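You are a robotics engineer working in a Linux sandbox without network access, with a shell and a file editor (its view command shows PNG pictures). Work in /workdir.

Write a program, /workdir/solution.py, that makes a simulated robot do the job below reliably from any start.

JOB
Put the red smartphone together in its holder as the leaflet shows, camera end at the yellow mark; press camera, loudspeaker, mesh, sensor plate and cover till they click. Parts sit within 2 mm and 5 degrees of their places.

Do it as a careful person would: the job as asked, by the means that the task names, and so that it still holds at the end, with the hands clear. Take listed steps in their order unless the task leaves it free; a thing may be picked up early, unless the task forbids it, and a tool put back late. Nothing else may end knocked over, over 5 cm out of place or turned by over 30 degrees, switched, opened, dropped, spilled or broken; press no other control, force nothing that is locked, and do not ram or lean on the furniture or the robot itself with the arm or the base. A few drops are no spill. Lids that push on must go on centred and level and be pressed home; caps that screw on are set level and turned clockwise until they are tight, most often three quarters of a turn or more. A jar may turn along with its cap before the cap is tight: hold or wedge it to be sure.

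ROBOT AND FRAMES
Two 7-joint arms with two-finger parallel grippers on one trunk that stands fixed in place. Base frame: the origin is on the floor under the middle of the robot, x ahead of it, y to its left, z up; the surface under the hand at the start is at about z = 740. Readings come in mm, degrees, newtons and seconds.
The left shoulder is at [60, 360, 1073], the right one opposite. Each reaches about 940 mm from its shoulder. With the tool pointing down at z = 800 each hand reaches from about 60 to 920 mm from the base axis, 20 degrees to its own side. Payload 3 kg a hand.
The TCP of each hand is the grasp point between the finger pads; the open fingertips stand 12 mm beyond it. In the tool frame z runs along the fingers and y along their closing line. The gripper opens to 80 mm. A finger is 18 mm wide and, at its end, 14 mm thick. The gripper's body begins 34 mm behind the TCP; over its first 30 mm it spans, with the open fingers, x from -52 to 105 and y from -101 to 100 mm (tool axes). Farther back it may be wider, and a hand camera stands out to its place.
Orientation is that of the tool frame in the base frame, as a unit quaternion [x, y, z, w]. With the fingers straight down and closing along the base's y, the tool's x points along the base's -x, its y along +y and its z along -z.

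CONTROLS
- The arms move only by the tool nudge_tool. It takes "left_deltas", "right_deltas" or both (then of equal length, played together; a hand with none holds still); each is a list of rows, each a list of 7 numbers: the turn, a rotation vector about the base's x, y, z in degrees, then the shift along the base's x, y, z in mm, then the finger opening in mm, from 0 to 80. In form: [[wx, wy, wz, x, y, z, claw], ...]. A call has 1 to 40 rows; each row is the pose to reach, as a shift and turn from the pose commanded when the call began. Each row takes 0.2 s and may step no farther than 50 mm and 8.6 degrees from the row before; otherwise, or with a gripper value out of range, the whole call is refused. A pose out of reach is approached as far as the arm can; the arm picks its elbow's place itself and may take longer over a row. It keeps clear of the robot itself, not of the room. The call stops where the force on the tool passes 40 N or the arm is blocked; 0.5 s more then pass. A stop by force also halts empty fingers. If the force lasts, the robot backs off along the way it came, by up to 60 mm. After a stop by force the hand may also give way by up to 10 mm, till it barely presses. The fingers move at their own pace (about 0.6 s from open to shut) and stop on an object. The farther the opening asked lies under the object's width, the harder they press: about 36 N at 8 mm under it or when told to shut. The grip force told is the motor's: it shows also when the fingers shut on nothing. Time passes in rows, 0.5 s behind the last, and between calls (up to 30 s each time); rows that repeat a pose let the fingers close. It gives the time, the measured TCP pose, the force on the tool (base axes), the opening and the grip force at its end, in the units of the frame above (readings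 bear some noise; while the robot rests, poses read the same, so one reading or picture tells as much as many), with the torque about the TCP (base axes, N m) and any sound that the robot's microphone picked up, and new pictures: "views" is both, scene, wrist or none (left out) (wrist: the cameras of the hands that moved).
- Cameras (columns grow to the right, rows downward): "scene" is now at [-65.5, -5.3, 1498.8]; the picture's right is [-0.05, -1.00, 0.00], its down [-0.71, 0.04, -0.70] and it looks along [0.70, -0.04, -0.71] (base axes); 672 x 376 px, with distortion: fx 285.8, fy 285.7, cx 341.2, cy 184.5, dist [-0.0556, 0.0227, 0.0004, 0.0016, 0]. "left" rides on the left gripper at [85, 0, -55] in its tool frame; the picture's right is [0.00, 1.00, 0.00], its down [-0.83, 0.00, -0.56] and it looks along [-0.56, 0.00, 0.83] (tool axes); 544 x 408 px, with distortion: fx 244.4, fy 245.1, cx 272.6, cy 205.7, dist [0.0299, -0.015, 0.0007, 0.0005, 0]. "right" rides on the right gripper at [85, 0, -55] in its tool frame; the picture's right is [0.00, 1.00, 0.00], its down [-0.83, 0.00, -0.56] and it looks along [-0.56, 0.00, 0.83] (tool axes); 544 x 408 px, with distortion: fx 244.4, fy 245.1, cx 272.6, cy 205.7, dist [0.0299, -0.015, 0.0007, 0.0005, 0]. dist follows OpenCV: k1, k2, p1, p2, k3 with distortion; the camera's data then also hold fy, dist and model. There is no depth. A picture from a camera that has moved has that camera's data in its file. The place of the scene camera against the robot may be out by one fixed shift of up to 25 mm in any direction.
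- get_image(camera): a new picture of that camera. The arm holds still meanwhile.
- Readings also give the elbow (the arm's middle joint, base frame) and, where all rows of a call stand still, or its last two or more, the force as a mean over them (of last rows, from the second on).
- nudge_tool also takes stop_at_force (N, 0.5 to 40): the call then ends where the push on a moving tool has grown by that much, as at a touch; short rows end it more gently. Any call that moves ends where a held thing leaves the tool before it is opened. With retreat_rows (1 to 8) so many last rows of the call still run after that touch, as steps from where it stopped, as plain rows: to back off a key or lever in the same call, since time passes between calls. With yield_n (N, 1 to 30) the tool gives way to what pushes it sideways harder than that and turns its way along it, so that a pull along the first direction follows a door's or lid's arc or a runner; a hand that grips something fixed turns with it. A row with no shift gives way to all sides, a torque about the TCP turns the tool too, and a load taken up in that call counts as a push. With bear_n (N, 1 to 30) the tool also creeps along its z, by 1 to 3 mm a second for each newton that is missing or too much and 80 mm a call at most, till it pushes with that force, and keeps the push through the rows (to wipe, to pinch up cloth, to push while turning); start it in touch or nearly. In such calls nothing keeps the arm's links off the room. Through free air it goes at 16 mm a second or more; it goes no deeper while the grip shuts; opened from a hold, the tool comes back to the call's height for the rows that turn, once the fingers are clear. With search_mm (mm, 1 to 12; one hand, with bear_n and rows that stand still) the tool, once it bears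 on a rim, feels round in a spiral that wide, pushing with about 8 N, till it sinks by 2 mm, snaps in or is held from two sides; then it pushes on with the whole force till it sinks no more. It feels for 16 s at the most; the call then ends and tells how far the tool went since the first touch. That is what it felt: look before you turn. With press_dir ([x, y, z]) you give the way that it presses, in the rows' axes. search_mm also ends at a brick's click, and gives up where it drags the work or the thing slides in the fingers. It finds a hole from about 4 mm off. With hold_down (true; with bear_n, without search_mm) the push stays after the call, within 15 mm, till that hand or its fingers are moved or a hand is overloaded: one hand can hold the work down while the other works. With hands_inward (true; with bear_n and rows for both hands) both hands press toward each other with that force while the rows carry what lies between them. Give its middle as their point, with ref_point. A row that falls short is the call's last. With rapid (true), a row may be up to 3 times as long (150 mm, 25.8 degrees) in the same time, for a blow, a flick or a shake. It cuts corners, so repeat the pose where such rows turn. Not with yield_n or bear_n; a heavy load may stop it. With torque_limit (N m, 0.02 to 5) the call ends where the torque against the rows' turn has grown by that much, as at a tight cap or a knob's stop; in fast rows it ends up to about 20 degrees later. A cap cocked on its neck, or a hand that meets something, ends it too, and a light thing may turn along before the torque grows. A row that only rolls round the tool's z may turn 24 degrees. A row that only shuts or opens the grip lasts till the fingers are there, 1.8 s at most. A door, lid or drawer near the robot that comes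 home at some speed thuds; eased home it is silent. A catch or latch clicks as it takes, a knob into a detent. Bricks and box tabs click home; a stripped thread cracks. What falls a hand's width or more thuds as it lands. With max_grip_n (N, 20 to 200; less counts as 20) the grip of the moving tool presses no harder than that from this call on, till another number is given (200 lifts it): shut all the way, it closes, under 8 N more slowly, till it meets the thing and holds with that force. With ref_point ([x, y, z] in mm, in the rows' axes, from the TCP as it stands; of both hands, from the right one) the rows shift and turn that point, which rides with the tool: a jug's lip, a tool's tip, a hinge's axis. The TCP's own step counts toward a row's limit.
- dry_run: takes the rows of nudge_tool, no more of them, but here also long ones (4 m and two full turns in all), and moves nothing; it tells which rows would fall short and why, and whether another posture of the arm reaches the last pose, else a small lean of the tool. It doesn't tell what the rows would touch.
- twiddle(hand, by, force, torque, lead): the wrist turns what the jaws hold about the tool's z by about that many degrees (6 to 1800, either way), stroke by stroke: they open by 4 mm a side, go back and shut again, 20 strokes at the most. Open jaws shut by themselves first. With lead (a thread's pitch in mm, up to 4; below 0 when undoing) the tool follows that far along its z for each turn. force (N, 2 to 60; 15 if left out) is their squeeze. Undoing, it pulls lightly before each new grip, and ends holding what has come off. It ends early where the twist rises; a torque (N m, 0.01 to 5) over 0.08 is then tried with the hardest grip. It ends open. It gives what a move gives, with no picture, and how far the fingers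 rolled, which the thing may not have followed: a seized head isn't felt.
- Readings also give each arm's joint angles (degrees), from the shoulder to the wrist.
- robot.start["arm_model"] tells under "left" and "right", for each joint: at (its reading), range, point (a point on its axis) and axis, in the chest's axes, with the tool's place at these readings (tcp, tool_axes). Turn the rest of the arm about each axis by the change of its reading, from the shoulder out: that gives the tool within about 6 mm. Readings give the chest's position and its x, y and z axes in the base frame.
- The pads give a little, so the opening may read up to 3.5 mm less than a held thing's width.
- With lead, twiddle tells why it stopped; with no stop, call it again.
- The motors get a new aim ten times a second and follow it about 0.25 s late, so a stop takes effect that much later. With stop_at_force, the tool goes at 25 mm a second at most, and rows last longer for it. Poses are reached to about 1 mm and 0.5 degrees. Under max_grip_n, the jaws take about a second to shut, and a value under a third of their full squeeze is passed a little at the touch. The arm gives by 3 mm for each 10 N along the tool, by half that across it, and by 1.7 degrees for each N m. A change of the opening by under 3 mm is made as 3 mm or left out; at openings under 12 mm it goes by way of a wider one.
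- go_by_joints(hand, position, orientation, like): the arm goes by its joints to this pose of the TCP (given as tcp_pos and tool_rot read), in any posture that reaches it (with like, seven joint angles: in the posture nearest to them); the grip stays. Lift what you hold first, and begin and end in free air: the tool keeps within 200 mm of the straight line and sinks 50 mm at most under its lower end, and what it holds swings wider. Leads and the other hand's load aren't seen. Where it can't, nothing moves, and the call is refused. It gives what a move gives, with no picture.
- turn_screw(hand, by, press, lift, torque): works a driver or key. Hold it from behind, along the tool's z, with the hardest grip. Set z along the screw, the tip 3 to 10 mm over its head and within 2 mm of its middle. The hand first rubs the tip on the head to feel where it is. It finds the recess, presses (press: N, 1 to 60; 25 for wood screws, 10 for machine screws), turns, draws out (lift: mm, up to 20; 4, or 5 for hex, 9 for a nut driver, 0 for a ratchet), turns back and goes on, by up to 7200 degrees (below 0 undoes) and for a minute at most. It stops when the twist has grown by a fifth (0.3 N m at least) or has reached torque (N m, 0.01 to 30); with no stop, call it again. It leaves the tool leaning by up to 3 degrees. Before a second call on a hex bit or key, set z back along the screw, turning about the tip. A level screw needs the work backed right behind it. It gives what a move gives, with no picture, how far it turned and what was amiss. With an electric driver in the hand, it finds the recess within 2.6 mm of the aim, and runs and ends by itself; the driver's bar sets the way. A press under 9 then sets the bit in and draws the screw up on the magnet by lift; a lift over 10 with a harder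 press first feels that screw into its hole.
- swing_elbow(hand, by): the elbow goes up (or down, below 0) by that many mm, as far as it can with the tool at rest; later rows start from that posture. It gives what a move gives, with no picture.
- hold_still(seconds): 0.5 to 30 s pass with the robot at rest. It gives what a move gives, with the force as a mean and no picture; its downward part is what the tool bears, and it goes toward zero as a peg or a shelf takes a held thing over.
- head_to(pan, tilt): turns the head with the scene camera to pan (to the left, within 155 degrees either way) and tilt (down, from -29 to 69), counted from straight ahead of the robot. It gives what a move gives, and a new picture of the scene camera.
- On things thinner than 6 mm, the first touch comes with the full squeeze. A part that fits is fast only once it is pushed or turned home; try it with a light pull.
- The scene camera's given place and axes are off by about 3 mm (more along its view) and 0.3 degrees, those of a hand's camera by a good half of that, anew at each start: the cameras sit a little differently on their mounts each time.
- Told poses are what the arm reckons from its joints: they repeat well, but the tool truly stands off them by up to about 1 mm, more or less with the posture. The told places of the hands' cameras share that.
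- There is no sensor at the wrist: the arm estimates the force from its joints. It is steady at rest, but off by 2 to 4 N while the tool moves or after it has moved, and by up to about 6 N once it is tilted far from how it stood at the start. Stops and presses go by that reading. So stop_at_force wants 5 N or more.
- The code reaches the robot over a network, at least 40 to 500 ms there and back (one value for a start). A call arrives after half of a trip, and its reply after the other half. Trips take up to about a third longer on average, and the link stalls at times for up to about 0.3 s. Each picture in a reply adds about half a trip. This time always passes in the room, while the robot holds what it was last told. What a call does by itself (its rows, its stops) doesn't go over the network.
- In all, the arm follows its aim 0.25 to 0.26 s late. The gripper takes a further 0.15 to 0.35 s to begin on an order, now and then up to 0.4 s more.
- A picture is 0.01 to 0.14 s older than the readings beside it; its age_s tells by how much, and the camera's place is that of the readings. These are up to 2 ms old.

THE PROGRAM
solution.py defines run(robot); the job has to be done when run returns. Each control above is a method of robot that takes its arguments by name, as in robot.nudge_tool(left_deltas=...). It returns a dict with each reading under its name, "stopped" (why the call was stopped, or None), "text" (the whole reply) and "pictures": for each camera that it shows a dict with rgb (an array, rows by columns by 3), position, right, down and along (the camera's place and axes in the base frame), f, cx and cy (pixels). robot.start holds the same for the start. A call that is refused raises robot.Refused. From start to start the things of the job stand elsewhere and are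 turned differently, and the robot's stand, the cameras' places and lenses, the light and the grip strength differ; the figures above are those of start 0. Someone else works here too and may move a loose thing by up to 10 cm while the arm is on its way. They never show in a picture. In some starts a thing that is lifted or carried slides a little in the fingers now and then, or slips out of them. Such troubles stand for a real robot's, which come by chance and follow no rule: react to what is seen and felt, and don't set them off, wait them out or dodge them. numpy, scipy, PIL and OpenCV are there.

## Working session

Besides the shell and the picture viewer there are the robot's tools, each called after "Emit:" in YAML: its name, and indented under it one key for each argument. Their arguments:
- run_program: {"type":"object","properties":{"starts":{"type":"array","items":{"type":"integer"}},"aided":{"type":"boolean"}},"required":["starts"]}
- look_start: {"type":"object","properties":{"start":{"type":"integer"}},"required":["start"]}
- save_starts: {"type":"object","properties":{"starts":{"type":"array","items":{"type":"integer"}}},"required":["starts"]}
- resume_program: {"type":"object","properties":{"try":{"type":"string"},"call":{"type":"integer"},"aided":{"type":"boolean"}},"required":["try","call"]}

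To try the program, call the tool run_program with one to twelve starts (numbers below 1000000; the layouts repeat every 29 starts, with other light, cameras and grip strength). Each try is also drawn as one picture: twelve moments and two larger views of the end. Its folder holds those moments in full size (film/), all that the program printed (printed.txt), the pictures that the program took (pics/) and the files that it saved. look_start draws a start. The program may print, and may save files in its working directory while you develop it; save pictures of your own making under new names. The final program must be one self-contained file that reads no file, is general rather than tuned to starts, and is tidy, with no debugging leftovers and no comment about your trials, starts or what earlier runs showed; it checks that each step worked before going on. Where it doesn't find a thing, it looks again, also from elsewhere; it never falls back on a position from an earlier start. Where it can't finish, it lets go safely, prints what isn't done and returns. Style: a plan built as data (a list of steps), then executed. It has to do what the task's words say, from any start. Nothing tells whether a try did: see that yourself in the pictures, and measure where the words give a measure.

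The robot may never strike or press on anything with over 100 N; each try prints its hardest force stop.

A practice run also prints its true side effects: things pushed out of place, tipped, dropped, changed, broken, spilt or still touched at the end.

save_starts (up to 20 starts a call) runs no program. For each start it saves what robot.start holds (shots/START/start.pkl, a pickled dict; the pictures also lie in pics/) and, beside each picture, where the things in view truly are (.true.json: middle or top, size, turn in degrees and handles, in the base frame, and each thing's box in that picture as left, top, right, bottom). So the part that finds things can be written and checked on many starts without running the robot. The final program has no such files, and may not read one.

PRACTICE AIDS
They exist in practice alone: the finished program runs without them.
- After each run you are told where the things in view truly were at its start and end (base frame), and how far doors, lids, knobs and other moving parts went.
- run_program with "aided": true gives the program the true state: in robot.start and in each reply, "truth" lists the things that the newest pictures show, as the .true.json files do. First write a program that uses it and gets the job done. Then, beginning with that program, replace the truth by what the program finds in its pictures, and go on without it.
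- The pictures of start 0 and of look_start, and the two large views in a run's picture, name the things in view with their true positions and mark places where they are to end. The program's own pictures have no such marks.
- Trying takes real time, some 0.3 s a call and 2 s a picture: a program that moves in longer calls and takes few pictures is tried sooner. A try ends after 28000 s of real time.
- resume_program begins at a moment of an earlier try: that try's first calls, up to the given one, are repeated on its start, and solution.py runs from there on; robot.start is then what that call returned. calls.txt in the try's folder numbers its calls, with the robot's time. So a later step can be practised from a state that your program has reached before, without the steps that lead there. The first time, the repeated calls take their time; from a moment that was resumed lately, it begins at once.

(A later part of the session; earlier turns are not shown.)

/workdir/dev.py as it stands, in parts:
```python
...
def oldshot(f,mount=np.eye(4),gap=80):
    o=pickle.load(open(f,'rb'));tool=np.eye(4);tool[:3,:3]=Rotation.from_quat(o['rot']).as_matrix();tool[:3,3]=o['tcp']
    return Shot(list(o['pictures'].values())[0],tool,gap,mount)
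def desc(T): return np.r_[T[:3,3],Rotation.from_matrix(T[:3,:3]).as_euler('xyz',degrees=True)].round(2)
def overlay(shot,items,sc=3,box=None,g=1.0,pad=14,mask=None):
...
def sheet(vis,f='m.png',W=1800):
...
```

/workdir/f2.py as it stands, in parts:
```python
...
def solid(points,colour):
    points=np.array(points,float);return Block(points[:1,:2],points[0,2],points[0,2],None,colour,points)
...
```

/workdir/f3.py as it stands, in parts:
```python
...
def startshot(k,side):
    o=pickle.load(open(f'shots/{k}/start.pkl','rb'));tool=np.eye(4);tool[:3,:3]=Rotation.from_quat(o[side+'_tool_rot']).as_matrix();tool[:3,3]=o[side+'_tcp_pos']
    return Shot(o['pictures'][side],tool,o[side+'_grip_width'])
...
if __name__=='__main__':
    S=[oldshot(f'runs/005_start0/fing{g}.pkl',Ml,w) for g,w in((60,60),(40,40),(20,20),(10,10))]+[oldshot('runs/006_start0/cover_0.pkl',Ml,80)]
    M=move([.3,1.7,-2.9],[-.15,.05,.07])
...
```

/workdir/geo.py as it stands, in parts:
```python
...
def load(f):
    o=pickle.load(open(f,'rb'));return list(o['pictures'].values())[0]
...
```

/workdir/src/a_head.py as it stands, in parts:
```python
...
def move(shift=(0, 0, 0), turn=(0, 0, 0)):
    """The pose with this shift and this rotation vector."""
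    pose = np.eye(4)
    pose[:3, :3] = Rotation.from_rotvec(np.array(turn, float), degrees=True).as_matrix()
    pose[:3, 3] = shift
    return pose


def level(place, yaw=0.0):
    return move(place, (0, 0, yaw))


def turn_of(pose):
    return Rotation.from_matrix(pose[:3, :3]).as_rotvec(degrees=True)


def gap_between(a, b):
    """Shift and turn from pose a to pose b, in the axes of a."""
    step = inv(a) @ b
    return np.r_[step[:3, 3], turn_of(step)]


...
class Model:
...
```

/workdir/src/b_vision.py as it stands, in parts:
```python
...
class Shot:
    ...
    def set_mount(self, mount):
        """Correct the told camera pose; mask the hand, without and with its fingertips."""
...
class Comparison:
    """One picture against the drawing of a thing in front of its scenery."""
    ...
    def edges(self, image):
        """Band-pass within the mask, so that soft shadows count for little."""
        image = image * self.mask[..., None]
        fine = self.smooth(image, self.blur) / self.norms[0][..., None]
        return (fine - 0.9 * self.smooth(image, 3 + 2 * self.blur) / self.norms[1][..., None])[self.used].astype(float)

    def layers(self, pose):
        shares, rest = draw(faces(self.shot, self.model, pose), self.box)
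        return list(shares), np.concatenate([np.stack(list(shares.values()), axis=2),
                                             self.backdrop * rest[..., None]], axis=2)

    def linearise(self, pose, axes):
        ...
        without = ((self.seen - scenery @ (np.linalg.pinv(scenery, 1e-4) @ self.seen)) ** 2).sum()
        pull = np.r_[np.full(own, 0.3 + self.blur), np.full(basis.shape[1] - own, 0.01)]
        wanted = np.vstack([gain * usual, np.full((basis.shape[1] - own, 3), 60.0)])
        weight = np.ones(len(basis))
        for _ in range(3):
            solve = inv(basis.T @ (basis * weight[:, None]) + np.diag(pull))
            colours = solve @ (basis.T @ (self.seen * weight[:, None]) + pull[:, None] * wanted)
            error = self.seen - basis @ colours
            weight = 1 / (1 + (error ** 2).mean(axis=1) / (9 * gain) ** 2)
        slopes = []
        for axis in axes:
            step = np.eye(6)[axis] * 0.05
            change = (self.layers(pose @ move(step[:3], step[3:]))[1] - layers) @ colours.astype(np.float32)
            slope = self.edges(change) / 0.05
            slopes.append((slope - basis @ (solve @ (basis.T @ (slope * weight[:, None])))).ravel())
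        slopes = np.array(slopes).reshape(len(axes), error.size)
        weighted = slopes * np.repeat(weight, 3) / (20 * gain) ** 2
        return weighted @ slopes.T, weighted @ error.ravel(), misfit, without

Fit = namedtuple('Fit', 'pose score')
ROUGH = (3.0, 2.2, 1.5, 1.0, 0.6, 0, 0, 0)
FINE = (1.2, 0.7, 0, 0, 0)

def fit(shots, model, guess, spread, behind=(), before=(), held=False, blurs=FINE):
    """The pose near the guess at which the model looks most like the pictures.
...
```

```bash
cd /workdir && sed -n 30,80p runs/006_start0/solution.py; cat > f7.py <<'E'
from dev import *
import re
NOM=np.eye(4);NOM[:3,3]=[85,0,-55];NOM[:3,:3]=Rotation.from_euler('xyz',[-34.22,0,90],degrees=True).as_matrix()
cmd=[]
for l in open('runs/006_start0/printed.txt'):
    m=re.match(r'(left|right) t \S+ cmd \[(.*?)\] at \[(.*?)\]',l)
    if m: cmd.append((np.array(m[2].split(),float),np.array([float(x) for x in m[3].split(',')])))
for nm in ['holder_%d'%k for k in range(0,14)]+['frame_%d'%k for k in range(0,14,2)]:
    s=oldshot(f'runs/006_start0/{nm}.pkl');c=[c for c,a in cmd if np.allclose(a,s.tool[:3,3])][0]
    print(nm,c,'tcp-cmd',s.tool[:3,3]-c,'cam-cmd',(s.told@inv(NOM))[:3,3]-c)
E
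python3 f7.py
```

```text
def lookat(T,d,yaw,pitch):
    R=ori(yaw,pitch);c=np.array(T,float)-d*R.apply([-0.56,0,0.83])
    return c-R.apply([85,0,-55]),R
def run(robot):
    L=Arm(robot,'left');Rr=Arm(robot,'right')
    L.go([600,330,1000])
    Rr.go([680,-214,900],ori())
    P=dict(board=(801,-255),plate=(747,-255),port=(695,-254),ear=(643,-254),motor=(593,-254),mesh=(599,-172),spk=(655,-172),cam=(711,-172),bat=(785,-173))
    for yaw in (0,90,-90):
        Rr.go([680,-214,800],ori(yaw))
        for n,(x,y) in P.items():
            for k,d in enumerate((0,60)):
                p=np.array([x+d*np.cos(np.radians(yaw)),y+d*np.sin(np.radians(yaw)),774])
                while np.hypot(p[0]-60,p[1]+360)>795: p[:2]-=np.array([np.cos(np.radians(yaw)),np.sin(np.radians(yaw))])*2
                Rr.go(p,ori(yaw),hold=2);Rr.snap(f'{n}_{yaw}_{k}')
    Rr.go([680,-214,850],ori(0))
    k=0
    for x,y,z,yaw,pi in [(700,-30,800,0,0),(750,-30,785,0,0),(790,-30,785,0,0),(820,-30,800,0,10),(770,-30,850,0,0),(750,-10,830,45,0),(740,0,830,90,0),(700,0,785,90,0),(750,-20,785,90,0),(780,-30,785,90,0),(730,0,830,135,0),(750,-60,830,-45,0),(750,-70,830,-90,0),(750,-70,785,-90,0)]:
        Rr.go([x,y,z],ori(yaw,pi),hold=2);Rr.snap(f'holder_{k}');k+=1
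    Rr.go([680,-214,850],ori(0))
    Rr.go([600,-300,1000],ori())
    k=0
    L.go([780,185,850],ori())
    for x,y,z,yaw,pi in [(780,185,772,0,0),(830,185,772,0,0),(860,185,775,0,10),(880,185,780,0,15),(814,165,800,-45,0),(814,150,775,-90,0),(780,140,772,-90,0),(780,185,772,-90,0),(830,185,772,-90,0),(835,160,780,-90,10),(790,160,790,-135,0),(814,205,800,45,0),(814,225,775,90,0),(840,245,772,90,0),(780,245,772,90,0)]:
        L.go([x,y,z],ori(yaw,pi),hold=2);L.snap(f'frame_{k}');k+=1
    L.go([700,150,850],ori())
    k=0
    for x,y,z,yaw,pi in [(650,78,790,0,0),(660,100,775,35,0),(630,78,775,-55,0),(660,40,775,-55,0),(620,40,790,-100,0),(600,50,775,-145,0)]:
        L.go([x,y,z],ori(yaw,pi),hold=2);L.snap(f'cover_{k}');k+=1
    L.go([600,300,1000],ori())Traceback (most recent call last):
  File "/workdir/f7.py", line 7, in <module>
    if m: cmd.append((np.array(m[2].split(),float),np.array([float(x) for x in m[3].split(',')])))
                                                             ~~~~~^^^
ValueError: could not convert string to float: '599.9 330.4 999.6'
```

```bash
cd /workdir && sed -i "s/m\[3\].split(',')/m[3].split()/" f7.py && python3 f7.py
```

```text
holder_0 [700. -30. 800.] tcp-cmd [ 0.  -0.1 -0.3] cam-cmd [ 0.01 -0.55 -0.38]
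holder_1 [750. -30. 785.] tcp-cmd [-0.6 -0.4  0. ] cam-cmd [-0.22 -0.81  0.09]
holder_2 [790. -30. 785.] tcp-cmd [-0.4 -0.2 -0.4] cam-cmd [-0.13 -0.52 -0.53]
holder_3 [820. -30. 800.] tcp-cmd [ 0.3 -0.4  0. ] cam-cmd [ 0.44 -0.93 -0.21]
holder_4 [770. -30. 850.] tcp-cmd [-0.2 -0.1  0. ] cam-cmd [ 0.15 -0.57  0.04]
holder_5 [750. -10. 830.] tcp-cmd [-0.2 -0.2  0. ] cam-cmd [ 0.05 -0.52 -0.28]
holder_6 [740.   0. 830.] tcp-cmd [ 0.3 -0.8 -0.9] cam-cmd [ 0.5  -1.38 -0.68]
holder_7 [700.   0. 785.] tcp-cmd [-0.2 -0.   0.3] cam-cmd [-0.13 -0.68  0.33]
holder_8 [750. -20. 785.] tcp-cmd [ 0.   0.1 -0.3] cam-cmd [ 0.13 -0.9  -0.2 ]
holder_9 [780. -30. 785.] tcp-cmd [ 0.1 -0.1 -0.3] cam-cmd [ 0.22 -0.77 -0.26]
holder_10 [730.   0. 830.] tcp-cmd [-0.3 -0.5  0.3] cam-cmd [ 0.2  -1.13  0.25]
holder_11 [750. -60. 830.] tcp-cmd [ 0.3  0.  -0.1] cam-cmd [ 0.56 -0.44 -0.19]
holder_12 [750. -70. 830.] tcp-cmd [ 0.  -0.4 -0.1] cam-cmd [ 0.13 -1.02 -0.12]
holder_13 [750. -70. 785.] tcp-cmd [ 0.1 -0.6 -1. ] cam-cmd [ 0.68 -1.02 -0.92]
frame_0 [780. 185. 772.] tcp-cmd [ 0.1  0.  -0.1] cam-cmd [-0.54  0.06 -0.41]
frame_2 [860. 185. 775.] tcp-cmd [-0.4 -0.3  0.1] cam-cmd [-0.62 -0.06 -0.39]
frame_4 [814. 165. 800.] tcp-cmd [ 0.   0.4 -0.1] cam-cmd [-0.03  0.56 -0.49]
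frame_6 [780. 140. 772.] tcp-cmd [-0.4 -0.2  0.2] cam-cmd [-0.45  0.03 -0.25]
frame_8 [830. 185. 772.] tcp-cmd [ 0.   0.3 -0.2] cam-cmd [-0.21  0.33 -0.86]
frame_10 [790. 160. 790.] tcp-cmd [ 0.  -0.6  0.4] cam-cmd [-0.06 -0.54 -0.22]
frame_12 [814. 225. 775.] tcp-cmd [-0.2  0.   0.2] cam-cmd [-0.45 -0.11 -0.21]
```

```bash
cd /workdir && python3 - <<'E'
import re
s=open('src/b_vision.py').read()
s=s.replace("""            weight = 1 / (1 + (error ** 2).mean(axis=1) / (9 * gain) ** 2)
""","""            squares = (error ** 2).mean(axis=1)
            weight = 1 / (1 + squares / ((9 * gain) ** 2 + KR * self.blur * squares.mean()))
""")
s=s.replace("Fit = namedtuple","KR = 0\nFit = namedtuple")
open('src/b_vision.py','w').write(s)
E
cat > b1.py <<'E'
import dev
from f4 import *
import time
P2=dict(a=8.75,h=15.8,yo0=9.2,yo1=9.2,ym0=14.1,ym1=14.6,am=8.75,yi=.7,t=1.2,ye=0.1,ai=7.,zi=1.)
Mr=np.load('Mr.npy');Ml=np.load('Ml.npy');R='runs/006_start0/'
cases=[]
for n,f,p,yw in [('camera','cam',(711,-172),-94),('earpiece','ear',(643,-254),-87),('motor','motor',(593,-254),-93),('mesh','mesh',(599,-172),-90),('loudspeaker','spk',(655,-172),-87),('port board','port',(695,-254),-93),('sensor plate','plate',(747,-255),-92),('battery','bat',(785,-173),-92)]:
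    for k in (0,1): cases.append((n,oldshot(R+f'{f}_0_{k}.pkl',Mr),MODELS[n],level((*p,750),yw),[5,5,0,0,0,10],False))
cases.append(('frame',oldshot(R+'frame_1.pkl',Ml),MODELS['frame'],level((814.1,185.1,749),-94.6),[5,5,0,0,0,10],False))
for k in(2,3):
    s=startshot(k,'left');cases.append(('fing',s,fm(80,P2),s.tool@TIPS,[5,5,5,0,0,0],True))
rng=np.random.default_rng(0)
D=[rng.uniform(-1,1,(5,6))*[2.5,2.5,2,0,0,7] for c in cases]
for kr in(0,2,6):
    dev.KR=kr;out=[];t=time.time()
    for (n,s,m,T,sp,h),d in zip(cases,D):
        ref=fit([s],m,T,sp,held=h,blurs=ROUGH+FINE*2).pose
        e=[]
        for x in d*(np.array(sp)>0):
            F=fit([s],m,ref@move(x[:3],x[3:]),sp,held=h,blurs=ROUGH);g=gap_between(ref,F.pose);e.append(max(np.abs(g[:3]).max(),abs(g[5])/5))
        out.append(max(e))
    print(kr,np.round(out,2),time.time()-t)
E
python3 b1.py
```

```text
0 [0.02 0.19 0.   2.78 0.01 0.23 0.   1.95 0.   0.16 0.   0.51 0.   0.59 0.19 0.08 1.   1.7  2.28] 9.534339904785156
2 [0.   0.01 0.   3.67 0.01 0.16 0.   2.14 0.   0.01 0.   0.01 0.   0.   0.06 0.03 0.58 0.41 2.37] 9.142040491104126
6 [0.   0.   0.   3.72 0.01 0.14 0.   2.14 0.   0.   0.   0.01 0.   0.   0.04 0.01 0.8  0.22 2.32] 9.060722589492798
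```

```bash
cd /workdir && sed -i 's/^for kr in.*/if __name__=="__main__":\n  for kr in(0,2,6):/' b1.py && cat > b2.py <<'E'
from b1 import *
dev.KR=4
for i in (3,7,16,17,18):
    n,s,m,T,sp,h=cases[i];ref=fit([s],m,T,sp,held=h,blurs=ROUGH*2+FINE*2);print(n,ref.score,gap_between(T,ref.pose));ref=ref.pose
    for x in (D[i]*(np.array(sp)>0))[:5]:
        P=ref@move(x[:3],x[3:]);tr=[]
        for b in (5,4,3,2,1.5,1,.5,0,0):
            F=fit([s],m,P,sp,held=h,blurs=(b,));P=F.pose;g=gap_between(ref,P);tr.append(max(np.abs(g[:3]).max(),abs(g[5])/5))
        print(x,np.round(tr,2),round(F.score,2))
E
python3 b2.py
```

```text
earpiece 0.7422974875165508 [ 0.23 -0.19  0.    0.    0.    0.17]
[ 2.14  2.34 -0.    0.    0.    6.4 ] [1.17 0.36 0.11 0.02 0.03 0.04 0.02 0.01 0.  ] 0.74
[-1.76  2.36  0.    0.   -0.   -3.75] [0.7  0.18 0.1  0.03 0.04 0.04 0.02 0.01 0.  ] 0.74
[ 1.51  2.12 -0.    0.   -0.    6.03] [0.88 0.22 0.09 0.03 0.04 0.04 0.02 0.01 0.  ] 0.74
[-2.3   1.16  0.   -0.    0.   -6.78] [1.02 0.31 0.09 0.03 0.04 0.04 0.02 0.01 0.  ] 0.74
[ 1.29  0.06  0.   -0.    0.   -6.07] [0.21 0.18 0.09 0.03 0.04 0.04 0.02 0.01 0.  ] 0.74
mesh 0.8712306059901951 [ 0.25 -0.64  0.    0.    0.   -0.06]
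[-1.61 -0.56 -0.    0.   -0.   -1.47] [0.32 0.08 0.06 0.03 0.02 0.01 0.   0.   0.  ] 0.87
[ 1.87 -0.14  0.    0.    0.   -5.22] [0.35 0.08 0.06 0.03 0.02 0.01 0.   0.   0.  ] 0.87
[-2.13 -2.15  0.    0.   -0.   -4.71] [0.67 0.09 0.04 0.03 0.02 0.01 0.   0.   0.  ] 0.87
[ 0.87 -0.91  0.   -0.    0.    4.06] [0.35 0.14 0.07 0.03 0.02 0.01 0.   0.   0.  ] 0.87
[-2.04  0.39 -0.    0.   -0.    6.84] [0.43 0.13 0.07 0.03 0.02 0.01 0.   0.   0.  ] 0.87
frame 0.7852181362787142 [-0.02 -0.06  0.    0.    0.    0.12]
[-0.7   0.38  0.   -0.    0.    2.46] [0.1  0.12 0.09 0.05 0.03 0.01 0.   0.   0.  ] 0.79
[ 0.29 -0.56  0.    0.   -0.   -2.76] [0.18 0.12 0.09 0.05 0.03 0.01 0.   0.   0.  ] 0.79
[ 0.23  0.56  0.   -0.    0.    6.8 ] [0.78 0.45 0.31 0.16 0.06 0.02 0.01 0.   0.  ] 0.79
[-0.36  1.72 -0.    0.    0.   -3.33] [0.23 0.12 0.09 0.05 0.03 0.01 0.   0.   0.  ] 0.79
[-2.44 -0.08 -0.    0.    0.    6.45] [0.38 0.1  0.09 0.05 0.03 0.01 0.   0.   0.  ] 0.79
fing 0.2837665177184411 [-2.27  0.01  3.62  0.    0.   -0.  ]
[ 0.52  0.08  1.33  0.   -0.    0.  ] [0.72 0.85 0.72 0.63 0.56 0.48 0.38 0.35 0.32] 0.25
[-0.3   1.37  0.   -0.   -0.    0.  ] [0.52 0.79 0.71 0.62 0.56 0.48 0.38 0.34 0.32] 0.25
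[-1.78 -2.43 -0.26  0.    0.   -0.  ] [0.22 0.63 0.71 0.63 0.57 0.49 0.39 0.35 0.32] 0.25
[ 1.09 -0.08  2.    0.    0.   -0.  ] [0.84 0.86 0.66 0.59 0.52 0.44 0.35 0.32 0.3 ] 0.25
[-1.74 -1.5  -0.27  0.   -0.    0.  ] [0.36 0.68 0.73 0.64 0.57 0.49 0.39 0.35 0.33] 0.25
fing 0.4575200178113751 [ 3.41  2.   -5.55  0.    0.    0.  ]
[ 1.84 -0.92  0.03  0.    0.   -0.  ] [0.33 0.29 0.19 0.07 0.08 0.09 0.06 0.04 0.02] 0.46
[-1.1   1.15  0.27  0.   -0.   -0.  ] [0.25 0.27 0.19 0.08 0.08 0.09 0.06 0.04 0.02] 0.46
[-0.97 -1.34  0.6  -0.    0.   -0.  ] [0.41 0.25 0.18 0.07 0.08 0.09 0.06 0.04 0.02] 0.46
[ 0.87  0.34  0.51  0.   -0.   -0.  ] [0.11 0.24 0.18 0.07 0.08 0.09 0.06 0.04 0.02] 0.46
[-1.89 -2.12  0.14 -0.    0.   -0.  ] [0.22 0.27 0.18 0.07 0.08 0.09 0.06 0.04 0.02] 0.46
```

```bash
cd /workdir && python3 - <<'E'
s=open('src/b_vision.py').read()
s=s.replace("KR * self.blur","4 * self.blur").replace("KR = 0\n","")
s=s.replace("ROUGH = (3.0, 2.2, 1.5, 1.0, 0.6, 0, 0, 0)","ROUGH = (5.0, 4.0, 3.0, 2.0, 1.4, 0.8, 0, 0)").replace("FINE = (1.2, 0.7, 0, 0, 0)","FINE = (2.0, 1.2, 0.6, 0, 0)")
open('src/b_vision.py','w').write(s)
E
cat > f8.py <<'E'
from f4 import *
NOM=np.eye(4);NOM[:3,3]=[85,0,-55];NOM[:3,:3]=Rotation.from_euler('xyz',[-34.22,0,90],degrees=True).as_matrix()
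Q=dict(a=8.75,h=17.,t=1.2,yo0=9.2,yo1=9.3,ym0=14.1,ym1=14.6,yi=.7,ye=0.0,ai=6.,zi=2.)
def fm(gap,p):
    B=[];g=gap/2
    for s in SIDES:
        B.append(solid([[p['a'],s*(g+y),z] for y,z in((p['yo0']-2,p['t']),(p['ym0'],p['t']),(p['ym1'],p['h']),(p['yo1']-2,p['h']))],'silver'))
        B.append(solid([[x*p['a'],s*(g+y),z] for x in SIDES for y,z in((p['yo1']-2,p['h']),(p['yo1']+9,p['h']+9))],'white'))
        pts=[[x*p['a'],s*(g+y),z] for x in SIDES for y,z in((p['yi'],p['t']),(p['yo0'],p['t']),(p['yo1'],p['h']),(p['yi'],p['h']))]
        pts+=[[x*p['ai'],s*(g+p['ye']),z] for x in SIDES for z in (p['t']+p['zi'],p['h']-p['zi'])]
        B.append(solid(pts,'black'))
        B.append(solid([[x*p['a'],s*(g+y),p['h']] for x in SIDES for y in(p['yo1'],p['yi'])],'slate'))
    return Model((1,1,1),B)
def totool(s): s.tool=np.eye(4);s.told=NOM;s.set_mount(np.eye(4));return s
def calib(s,p,M=np.eye(4),rounds=(ROUGH,FINE)):
    for bl in rounds:
        s.set_mount(M)
        F=fit([s],fm(s.gap,p),TIPS,[20,20,20,0,.3,.3],held=True,blurs=bl)
        M=inv(s.told)@TIPS@inv(F.pose)@s.camera
    s.set_mount(M)
    return M,F.score
def res(c,p):
    c.model=fm(c.shot.gap,p)
    n,l=c.layers(TIPS);b=c.edges(l);return (c.seen-b@np.linalg.lstsq(b,c.seen,rcond=None)[0]).ravel()
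if __name__=='__main__':
    S=[totool(startshot(k,side)) for k in range(29) for side in('left','right')]
    S2=[totool(oldshot(f'runs/005_start0/fing{g}.pkl',np.eye(4),g)) for g in (60,40,20,10)]
    Ms=[np.eye(4)]*58;p=dict(Q)
    for it in range(4):
        o=[calib(s,p,M,(ROUGH,FINE) if it==0 else (FINE,)) for s,M in zip(S,Ms)];Ms=[m for m,_ in o]
        L=np.array([[*(NOM@m)[:3,3]-NOM[:3,3],*m[:3,3],*turn_of(m),sc] for m,sc in o]);print(L.mean(0),L.std(0),sep='\n')
        for s in S2:s.set_mount(Ms[0])
        C=[Comparison(s,fm(s.gap,p),TIPS,(),(),True,0) for s in S[:20]+S2];keys=list(p);x0=np.array([p[k] for k in keys])
        r=least_squares(lambda d:np.concatenate([res(c,dict(zip(keys,x0+d-10))) for c in C]+[(x0+d-10-[Q[k] for k in keys])*40]),np.full(len(x0),10.),diff_step=2e-3,loss='soft_l1',f_scale=4,max_nfev=8)
        p=dict(zip(keys,(x0+r.x-10).round(2).tolist()));print(p,r.fun.std())
    sheet([overlay(s,[(fm(s.gap,p),TIPS)],2,(100,250,440,360)) for s in S[:8]+S2[::2]],W=1400)
    print([ (desc(calib(totool(oldshot(f'runs/006_start0/holder_{k}.pkl')),p)[0])) for k in (0,2,4,6,9,12)],sep='\n')
E
time python3 f8.py
```

```text
[-0.07 -0.21 -1.16 -0.21  0.71 -0.92  0.63  0.08 -0.11  0.37]
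[1.6  1.16 2.44 1.16 1.77 2.32 0.67 0.18 0.27 0.05]
{'a': 9.44, 'h': 16.67, 't': 2.72, 'yo0': 9.46, 'yo1': 9.4, 'ym0': 14.12, 'ym1': 14.69, 'yi': 0.78, 'ye': 0.0, 'ai': 6.21, 'zi': -2.05} 12.512176726811928
[ 0.34 -0.14 -0.6  -0.14  0.06 -0.68  0.25  0.05 -0.07  0.67]
[1.42 1.12 1.98 1.12 1.01 2.23 0.3  0.11 0.16 0.05]
{'a': 9.51, 'h': 16.64, 't': 2.8, 'yo0': 9.39, 'yo1': 9.41, 'ym0': 13.96, 'ym1': 14.76, 'yi': 0.74, 'ye': 0.03, 'ai': 6.03, 'zi': -2.26} 11.79577246468012
[ 0.52 -0.14 -0.29 -0.14 -0.26 -0.54  0.05  0.05 -0.07  0.67]
[1.43 1.13 1.9  1.13 0.9  2.2  0.3  0.11 0.15 0.05]
{'a': 9.53, 'h': 16.64, 't': 2.82, 'yo0': 9.36, 'yo1': 9.4, 'ym0': 13.79, 'ym1': 14.97, 'yi': 0.74, 'ye': 0.02, 'ai': 6.03, 'zi': -2.28} 11.771140884152274
[ 0.59 -0.14 -0.16 -0.14 -0.4  -0.47 -0.03  0.05 -0.07  0.67]
[1.43 1.13 1.87 1.13 0.88 2.19 0.31 0.11 0.15 0.05]
{'a': 9.54, 'h': 16.64, 't': 2.83, 'yo0': 9.34, 'yo1': 9.39, 'ym0': 13.8, 'ym1': 14.94, 'yi': 0.74, 'ye': 0.02, 'ai': 6.02, 'zi': -2.28} 11.769369641065962
[array([-2.08, -0.37, -3.12, -0.4 ,  0.04, -0.02]), array([-2.27, -0.32, -3.22, -0.35,  0.08, -0.1 ]), array([-2.18, -0.54, -3.09, -0.51,  0.06, -0.08]), array([-1.93,  0.1 , -3.3 , -0.11, -0.02,  0.03]), array([-2.16, -0.39, -3.13, -0.41,  0.06, -0.07]), array([-2.03, -0.27, -3.16, -0.34,  0.02, -0.02])]
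real	0m42.068s
user	0m40.614s
sys	0m1.608s
```

View /workdir/m.png

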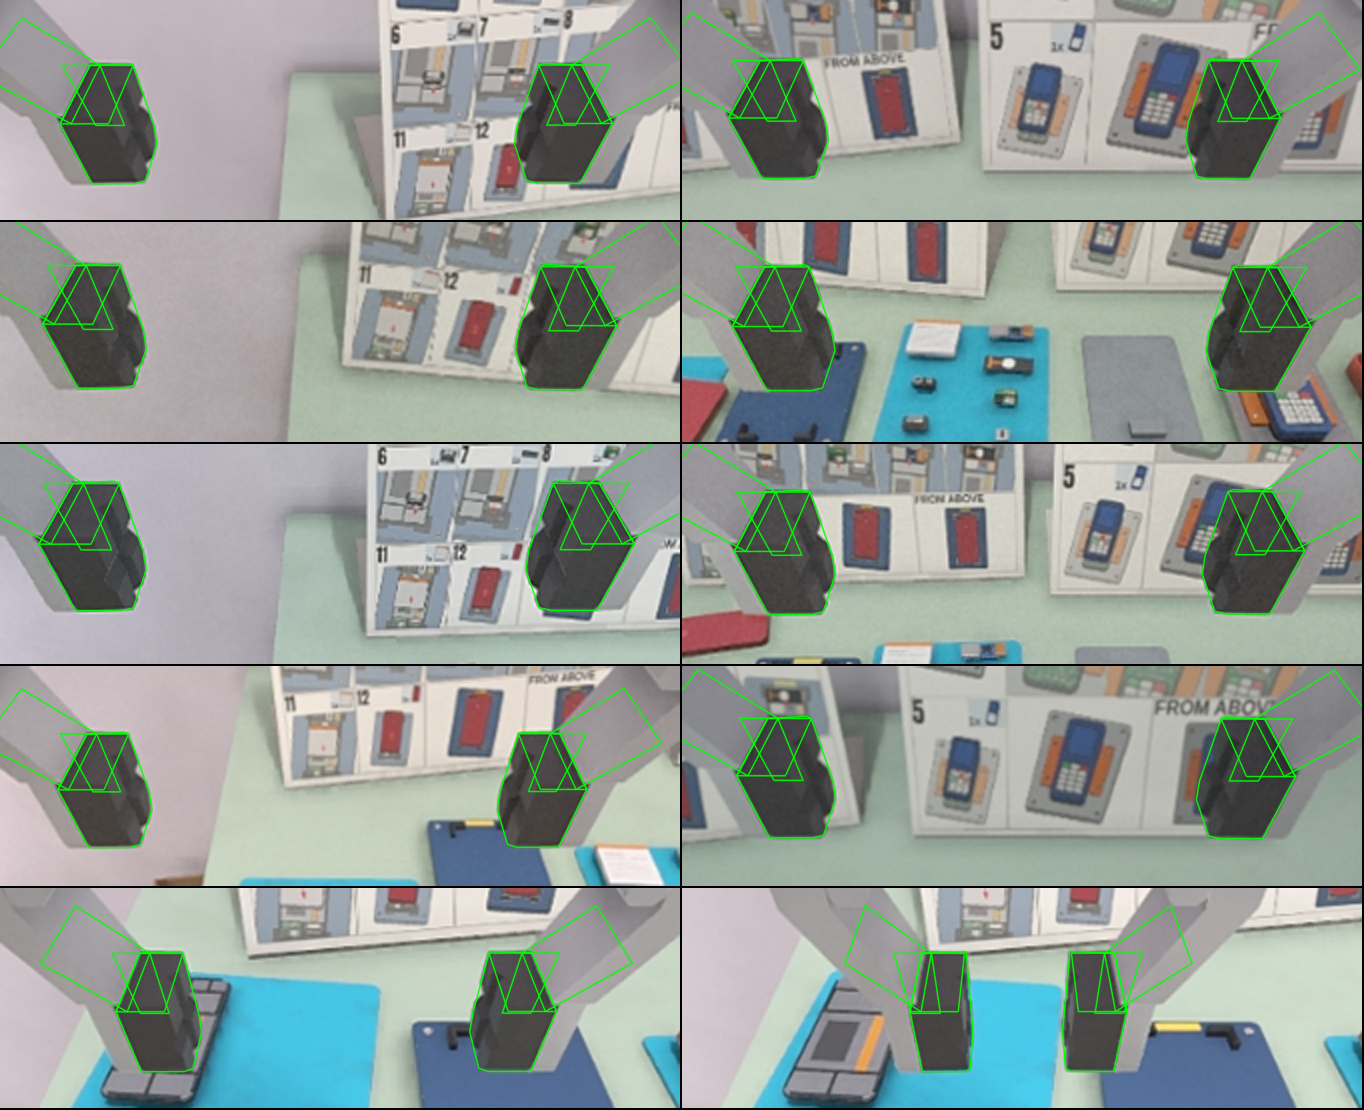

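```bash
cd /workdir && sed -i "s/B.append(solid(\[\[p\['a'\],s/B.append(solid([[-p['a'],s/; s/\[20,20,20,0,.3,.3\]/[20,20,20,0,0,0]/; s/^Q=.*/Q={'a': 9.3, 'h': 16.64, 't': 2.7, 'yo0': 9.34, 'yo1': 9.39, 'ym0': 14.1, 'ym1': 14.7, 'yi': 0.74, 'ye': 0.02, 'ai': 6.02, 'zi': -2.28}/" f8.py && time python3 f8.py
```

```text
[ 0.43  0.01 -0.14  0.01 -0.28 -0.35  0.   -0.   -0.    0.63]
[1.47 1.03 2.   1.03 1.11 2.22 0.   0.   0.   0.06]
{'a': 9.52, 'h': 16.67, 't': 2.85, 'yo0': 9.27, 'yo1': 9.31, 'ym0': 14.04, 'ym1': 14.16, 'yi': 0.69, 'ye': -0.01, 'ai': 5.92, 'zi': -2.3} 11.984403959395085
[ 0.43  0.01 -0.13  0.01 -0.28 -0.35  0.   -0.   -0.    0.63]
[1.47 1.02 2.   1.02 1.11 2.22 0.   0.   0.   0.06]
{'a': 9.53, 'h': 16.67, 't': 2.85, 'yo0': 9.26, 'yo1': 9.3, 'ym0': 14.0, 'ym1': 14.16, 'yi': 0.68, 'ye': -0.02, 'ai': 5.93, 'zi': -2.3} 11.979687219697071
[ 0.42  0.01 -0.12  0.01 -0.28 -0.34  0.   -0.   -0.    0.63]
[1.47 1.02 2.   1.02 1.11 2.22 0.   0.   0.   0.06]
{'a': 9.53, 'h': 16.66, 't': 2.85, 'yo0': 9.26, 'yo1': 9.3, 'ym0': 14.0, 'ym1': 14.15, 'yi': 0.68, 'ye': -0.02, 'ai': 5.92, 'zi': -2.3} 11.98256185764165
[ 0.42  0.01 -0.12  0.01 -0.28 -0.33  0.   -0.   -0.    0.63]
[1.47 1.02 2.   1.02 1.11 2.22 0.   0.   0.   0.06]
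{'a': 9.53, 'h': 16.65, 't': 2.85, 'yo0': 9.26, 'yo1': 9.3, 'ym0': 14.0, 'ym1': 14.15, 'yi': 0.68, 'ye': -0.02, 'ai': 5.92, 'zi': -2.31} 11.981444834994344
[array([-1.98,  0.37, -3.24,  0.  ,  0.  , -0.  ]), array([-2.02,  0.35, -3.29,  0.  ,  0.  , -0.  ]), array([-1.99,  0.38, -3.26,  0.  ,  0.  , -0.  ]), array([-1.98,  0.36, -3.21,  0.  ,  0.  , -0.  ]), array([-1.98,  0.4 , -3.24,  0.  ,  0.  , -0.  ]), array([-1.98,  0.37, -3.25,  0.  ,  0.  , -0.  ])]
real	0m34.759s
user	0m33.346s
sys	0m1.569s
```

```bash
cd /workdir && python3 - <<'E'
import pickle,numpy as np
o=pickle.load(open('shots/0/start.pkl','rb'))
print([k for k in o])
m=o['arm_model'];print(m.keys());print(m['right'])
for k in range(0,29,4):
    o=pickle.load(open(f'shots/{k}/start.pkl','rb'));print(k,o['chest position'],o['chest axes'],o['right_tcp_pos'],o['left_tcp_pos'],o['head pan, tilt'])
E
cat tab.py | head -20; python3 tab.py | head -40
```

```text
['stopped', 'text', 'time_s', 'left_tcp_pos', 'left_tool_rot', 'left_ft_force', 'left_torque', 'left_grip_width', 'left_finger_force', 'left_joint angles', 'left_elbow', 'right_tcp_pos', 'right_tool_rot', 'right_ft_force', 'right_torque', 'right_grip_width', 'right_finger_force', 'right_joint angles', 'right_elbow', 'chest position', 'chest axes', 'head pan, tilt', 'pictures', 'arm_model']
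dict_keys(['left', 'right'])
{'at': [5.27, 2.73, -1.94, 120.49, 0.12, 56.85, 3.22], 'range': [[-164.0, 164.0], [-99.0, 99.0], [-164.0, 164.0], [6.0, 174.0], [-164.0, 164.0], [-33.0, 179.0], [-209.0, 119.0]], 'point': [[60.0, -360.0, 0.0], [60.0, -360.0, 0.0], [75.0, -358.6, 315.6], [157.3, -353.8, 311.7], [523.1, -332.8, 170.3], [523.1, -332.8, 170.3], [610.8, -327.7, 63.2]], 'axis': [[0.0, 0.0, 1.0], [-0.0919, 0.9958, 0.0], [0.0475, 0.0044, 0.9989], [-0.0581, 0.9983, -0.0016], [0.8351, 0.0478, -0.5479], [-0.057, 0.9984, 0.0001], [-0.0013, 0.0001, -1.0]], 'slides': [False, False, False, False, False, False, False], 'tcp': [610.7, -327.7, -36.8], 'tool_axes': [[-1.0, -0.0008, 0.0013], [-0.0008, 1.0, 0.0001], [-0.0013, 0.0001, -1.0]]}
0 [-0.1, 0.0, 1073.1] [[1.0, 0.0, 0.0], [0.0, 1.0, 0.0], [0.0, 0.0, 1.0]] [610.6, -327.6, 1036.4] [652.6, 200.1, 1057.5] [-3.1, 45.3]
4 [0.1, 0.0, 1073.0] [[1.0, 0.0, 0.0], [0.0, 1.0, 0.0], [0.0, 0.0, 1.0]] [554.3, -327.4, 990.3] [599.9, 134.9, 1006.5] [0.4, 42.9]
8 [-0.1, -0.0, 1072.9] [[1.0, 0.0, 0.0], [0.0, 1.0, 0.0], [0.0, 0.0, 1.0]] [489.9, -258.5, 1077.4] [574.4, 195.1, 1006.3] [0.4, 45.2]
12 [-0.0, -0.0, 1073.1] [[1.0, 0.0, 0.0], [0.0, 1.0, 0.0], [0.0, 0.0, 1.0]] [504.2, -268.8, 1061.9] [562.8, 201.9, 1073.3] [4.6, 44.6]
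16 [-0.1, 0.3, 1072.9] [[1.0, 0.0, 0.0], [0.0, 1.0, 0.0], [0.0, 0.0, 1.0]] [532.8, -267.3, 1028.8] [536.4, 129.0, 1001.6] [0.0, 44.6]
20 [-0.0, -0.0, 1073.0] [[1.0, 0.0, 0.0], [0.0, 1.0, 0.0], [0.0, 0.0, 1.0]] [505.9, -218.6, 1030.2] [603.2, 305.6, 1040.7] [0.1, 42.1]
24 [-0.1, -0.0, 1072.8] [[1.0, 0.0, 0.0], [0.0, 1.0, 0.0], [0.0, 0.0, 1.0]] [431.4, -297.3, 981.7] [581.3, 158.3, 1055.6] [-0.4, 44.7]
28 [-0.1, -0.1, 1072.9] [[1.0, -0.0002, 0.0], [0.0002, 1.0, 0.0], [0.0, 0.0, 1.0]] [565.1, -307.5, 1002.9] [563.3, 139.2, 1057.7] [1.9, 46.5]
import json,pickle,glob
names={}
for s in range(29):
    T={}
    mats=[]
    for c in ['scene','left','right']:
        for t in json.load(open(f'shots/{s}/pics/000_{c}.true.json'))['things']:
            if t['name']=='parts mat':
                k=(tuple(t['centre']),tuple(t['size']),t['yaw'])
                if k not in mats: mats.append(k)
            else: T[t['name']]=t
    d=pickle.load(open(f'shots/{s}/start.pkl','rb'))
    print('==',s,d['left_tcp_pos'],d['right_tcp_pos'],d['chest position'],d['head pan, tilt'])
    for n,t in sorted(T.items()):
        if n in('keypad','front cover','new small screen') and s>3: continue
        print('   ',n,t['centre'],t['size'],t['yaw'],t['tilt'],t['foot_top_z'],{k:v for k,v in t.items() if k not in('name','centre','size','yaw','tilt','foot_top_z','box')} or '')
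    print('   mats',mats)
== 0 [652.6, 200.1, 1057.5] [610.6, -327.6, 1036.4] [-0.1, 0.0, 1073.1] [-3.1, 45.3]
    charging port board [695.0, -254.0, 752.0] [25.0, 18.0, 4.0] -93.0 0 [750.0, 754.0] 
    compact back cover [630.0, 78.0, 745.0] [58.0, 124.0, 10.0] 35.0 0 [740.0, 750.0] 
    compact battery [785.0, -173.0, 753.0] [51.0, 56.0, 6.0] -92.0 0 [750.0, 756.0] 
    compact phone frame [814.0, 185.0, 752.0] [58.0, 124.0, 5.0] -95.0 0 [750.0, 755.0] 
    earpiece [643.0, -254.0, 752.0] [11.0, 13.0, 5.0] -87.0 0 [750.0, 755.0] 
    fingerprint sensor plate [747.0, -255.0, 750.0] [51.0, 22.0, 5.0] -92.0 0 [748.0, 753.0] 
    front cover [738.0, -505.0, 760.0] [48.0, 112.0, 9.0] -90.0 0 [756.0, 765.0] 
    keypad [712.0, -505.0, 762.0] [38.0, 44.0, 8.0] -90.0 0 [758.0, 766.0] 
    loudspeaker [655.0, -172.0, 752.0] [24.0, 18.0, 5.0] -87.0 0 [750.0, 755.0] 
    new small screen [640.0, -370.0, 752.0] [34.0, 44.0, 4.0] -90.0 0 [750.0, 754.0] 
    slotted speaker mesh [599.0, -172.0, 751.0] [20.0, 6.0, 3.0] -90.0 0 [750.0, 753.0] 
    small main board [801.0, -255.0, 752.0] [48.0, 22.0, 4.0] -88.0 0 [750.0, 754.0] 
    twin camera [711.0, -172.0, 753.0] [24.0, 13.0, 7.0] -94.0 0 [750.0, 757.0] 
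    vibration motor [593.0, -254.0, 752.0] [10.0, 13.0, 5.0] -93.0 0 [750.0, 755.0] 
   mats [((728.0, -370.0, 745.0), (104.0, 250.0, 10.0), -90.0), ((695.0, -214.0, 745.0), (164.0, 260.0, 10.0), -90.0)]
== 1 [635.5, 216.5, 1017.8] [452.2, -248.4, 1018.7] [-0.1, -0.1, 1073.1] [0.0, 42.4]
    charging port board [740.0, -237.0, 752.0] [25.0, 18.0, 4.0] -96.0 0 [750.0, 754.0] 
    compact back cover [703.0, 75.0, 747.0] [58.0, 124.0, 10.0] 84.0 3 [740.0, 755.0] 
    compact battery [834.0, -159.0, 753.0] [51.0, 56.0, 6.0] -95.0 0 [750.0, 756.0] 
    compact phone frame [730.0, 190.0, 752.0] [58.0, 124.0, 5.0] -88.0 0 [750.0, 755.0] 
    earpiece [688.0, -234.0, 752.0] [11.0, 13.0, 5.0] -90.0 0 [750.0, 755.0] 
    fingerprint sensor plate [792.0, -239.0, 750.0] [51.0, 22.0, 5.0] -95.0 0 [748.0, 753.0] 
    keypad [712.0, -505.0, 762.0] [38.0, 44.0, 8.0] -90.0 0 [758.0, 766.0] 
    loudspeaker [704.0, -153.0, 752.0] [24.0, 18.0, 5.0] -90.0 0 [750.0, 755.0] 
    new small screen [640.0, -370.0, 752.0] [34.0, 44.0, 4.0] -90.0 0 [750.0, 754.0] 
    slotted speaker mesh [648.0, -151.0, 751.0] [20.0, 6.0, 3.0] -93.0 0 [750.0, 753.0] 
    small main board [846.0, -241.0, 752.0] [48.0, 22.0, 4.0] -91.0 0 [750.0, 754.0] 
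    twin camera [760.0, -156.0, 753.0] [24.0, 13.0, 7.0] -97.0 0 [750.0, 757.0] 
    vibration motor [638.0, -232.0, 752.0] [10.0, 13.0, 5.0] -96.0 0 [750.0, 755.0] 
   mats [((731.0, 146.0, 745.0), (180.0, 170.0, 10.0), -90.0), ((728.0, -370.0, 745.0), (104.0, 250.0, 10.0), -90.0), ((742.0, -197.0, 745.0), (164.0, 260.0, 10.0), -93.0)]
== 2 [625.4, 192.0, 1073.5] [532.4, -253.4, 1075.5] [0.1, -0.1, 1073.0] [-6.0, 43.0]
    charging port board [732.0, -222.0, 752.0] [25.0, 18.0, 4.0] -91.0 0 [750.0, 754.0] 
    compact back cover [873.0, 94.0, 745.0] [58.0, 124.0, 10.0] 12.0 0 [740.0, 750.0] 
    compact battery [819.0, -136.0, 753.0] [51.0, 56.0, 6.0] -90.0 0 [750.0, 756.0] 
    compact phone frame [715.0, 166.0, 752.0] [58.0, 124.0, 5.0] -83.0 0 [750.0, 755.0] 
    earpiece [680.0, -224.0, 752.0] [11.0, 13.0, 5.0] -85.0 0 [750.0, 755.0] 
    fingerprint sensor plate [784.0, -219.0, 750.0] [51.0, 22.0, 5.0] -90.0 0 [748.0, 753.0] 
    keypad [712.0, -505.0, 762.0] [38.0, 44.0, 8.0] -90.0 0 [758.0, 766.0] 
    loudspeaker [689.0, -141.0, 752.0] [24.0, 18.0, 5.0] -85.0 0 [750.0, 755.0] Traceback (most recent call last):
  File "/workdir/tab.py", line 16, in <module>
    print('   ',n,t['centre'],t['size'],t['yaw'],t['tilt'],t['foot_top_z'],{k:v for k,v in t.items() if k not in('name','centre','size','yaw','tilt','foot_top_z','box')} or '')
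    ~~~~~^^^^^^^^^^^^^^^^^^^^^^^^^^^^^^^^^^^^^^^^^^^^^^^^^^^^^^^^^^^^^^^^^^^^^^^^^^^^^^^^^^^^^^^^^^^^^^^^^^^^^^^^^^^^^^^^^^^^^^^^^^^^^^^^^^^^^^^^^^^^^^^^^^^^^^^^^^^^^^^^^^^^^^^
BrokenPipeError: [Errno 32] Broken pipe
```

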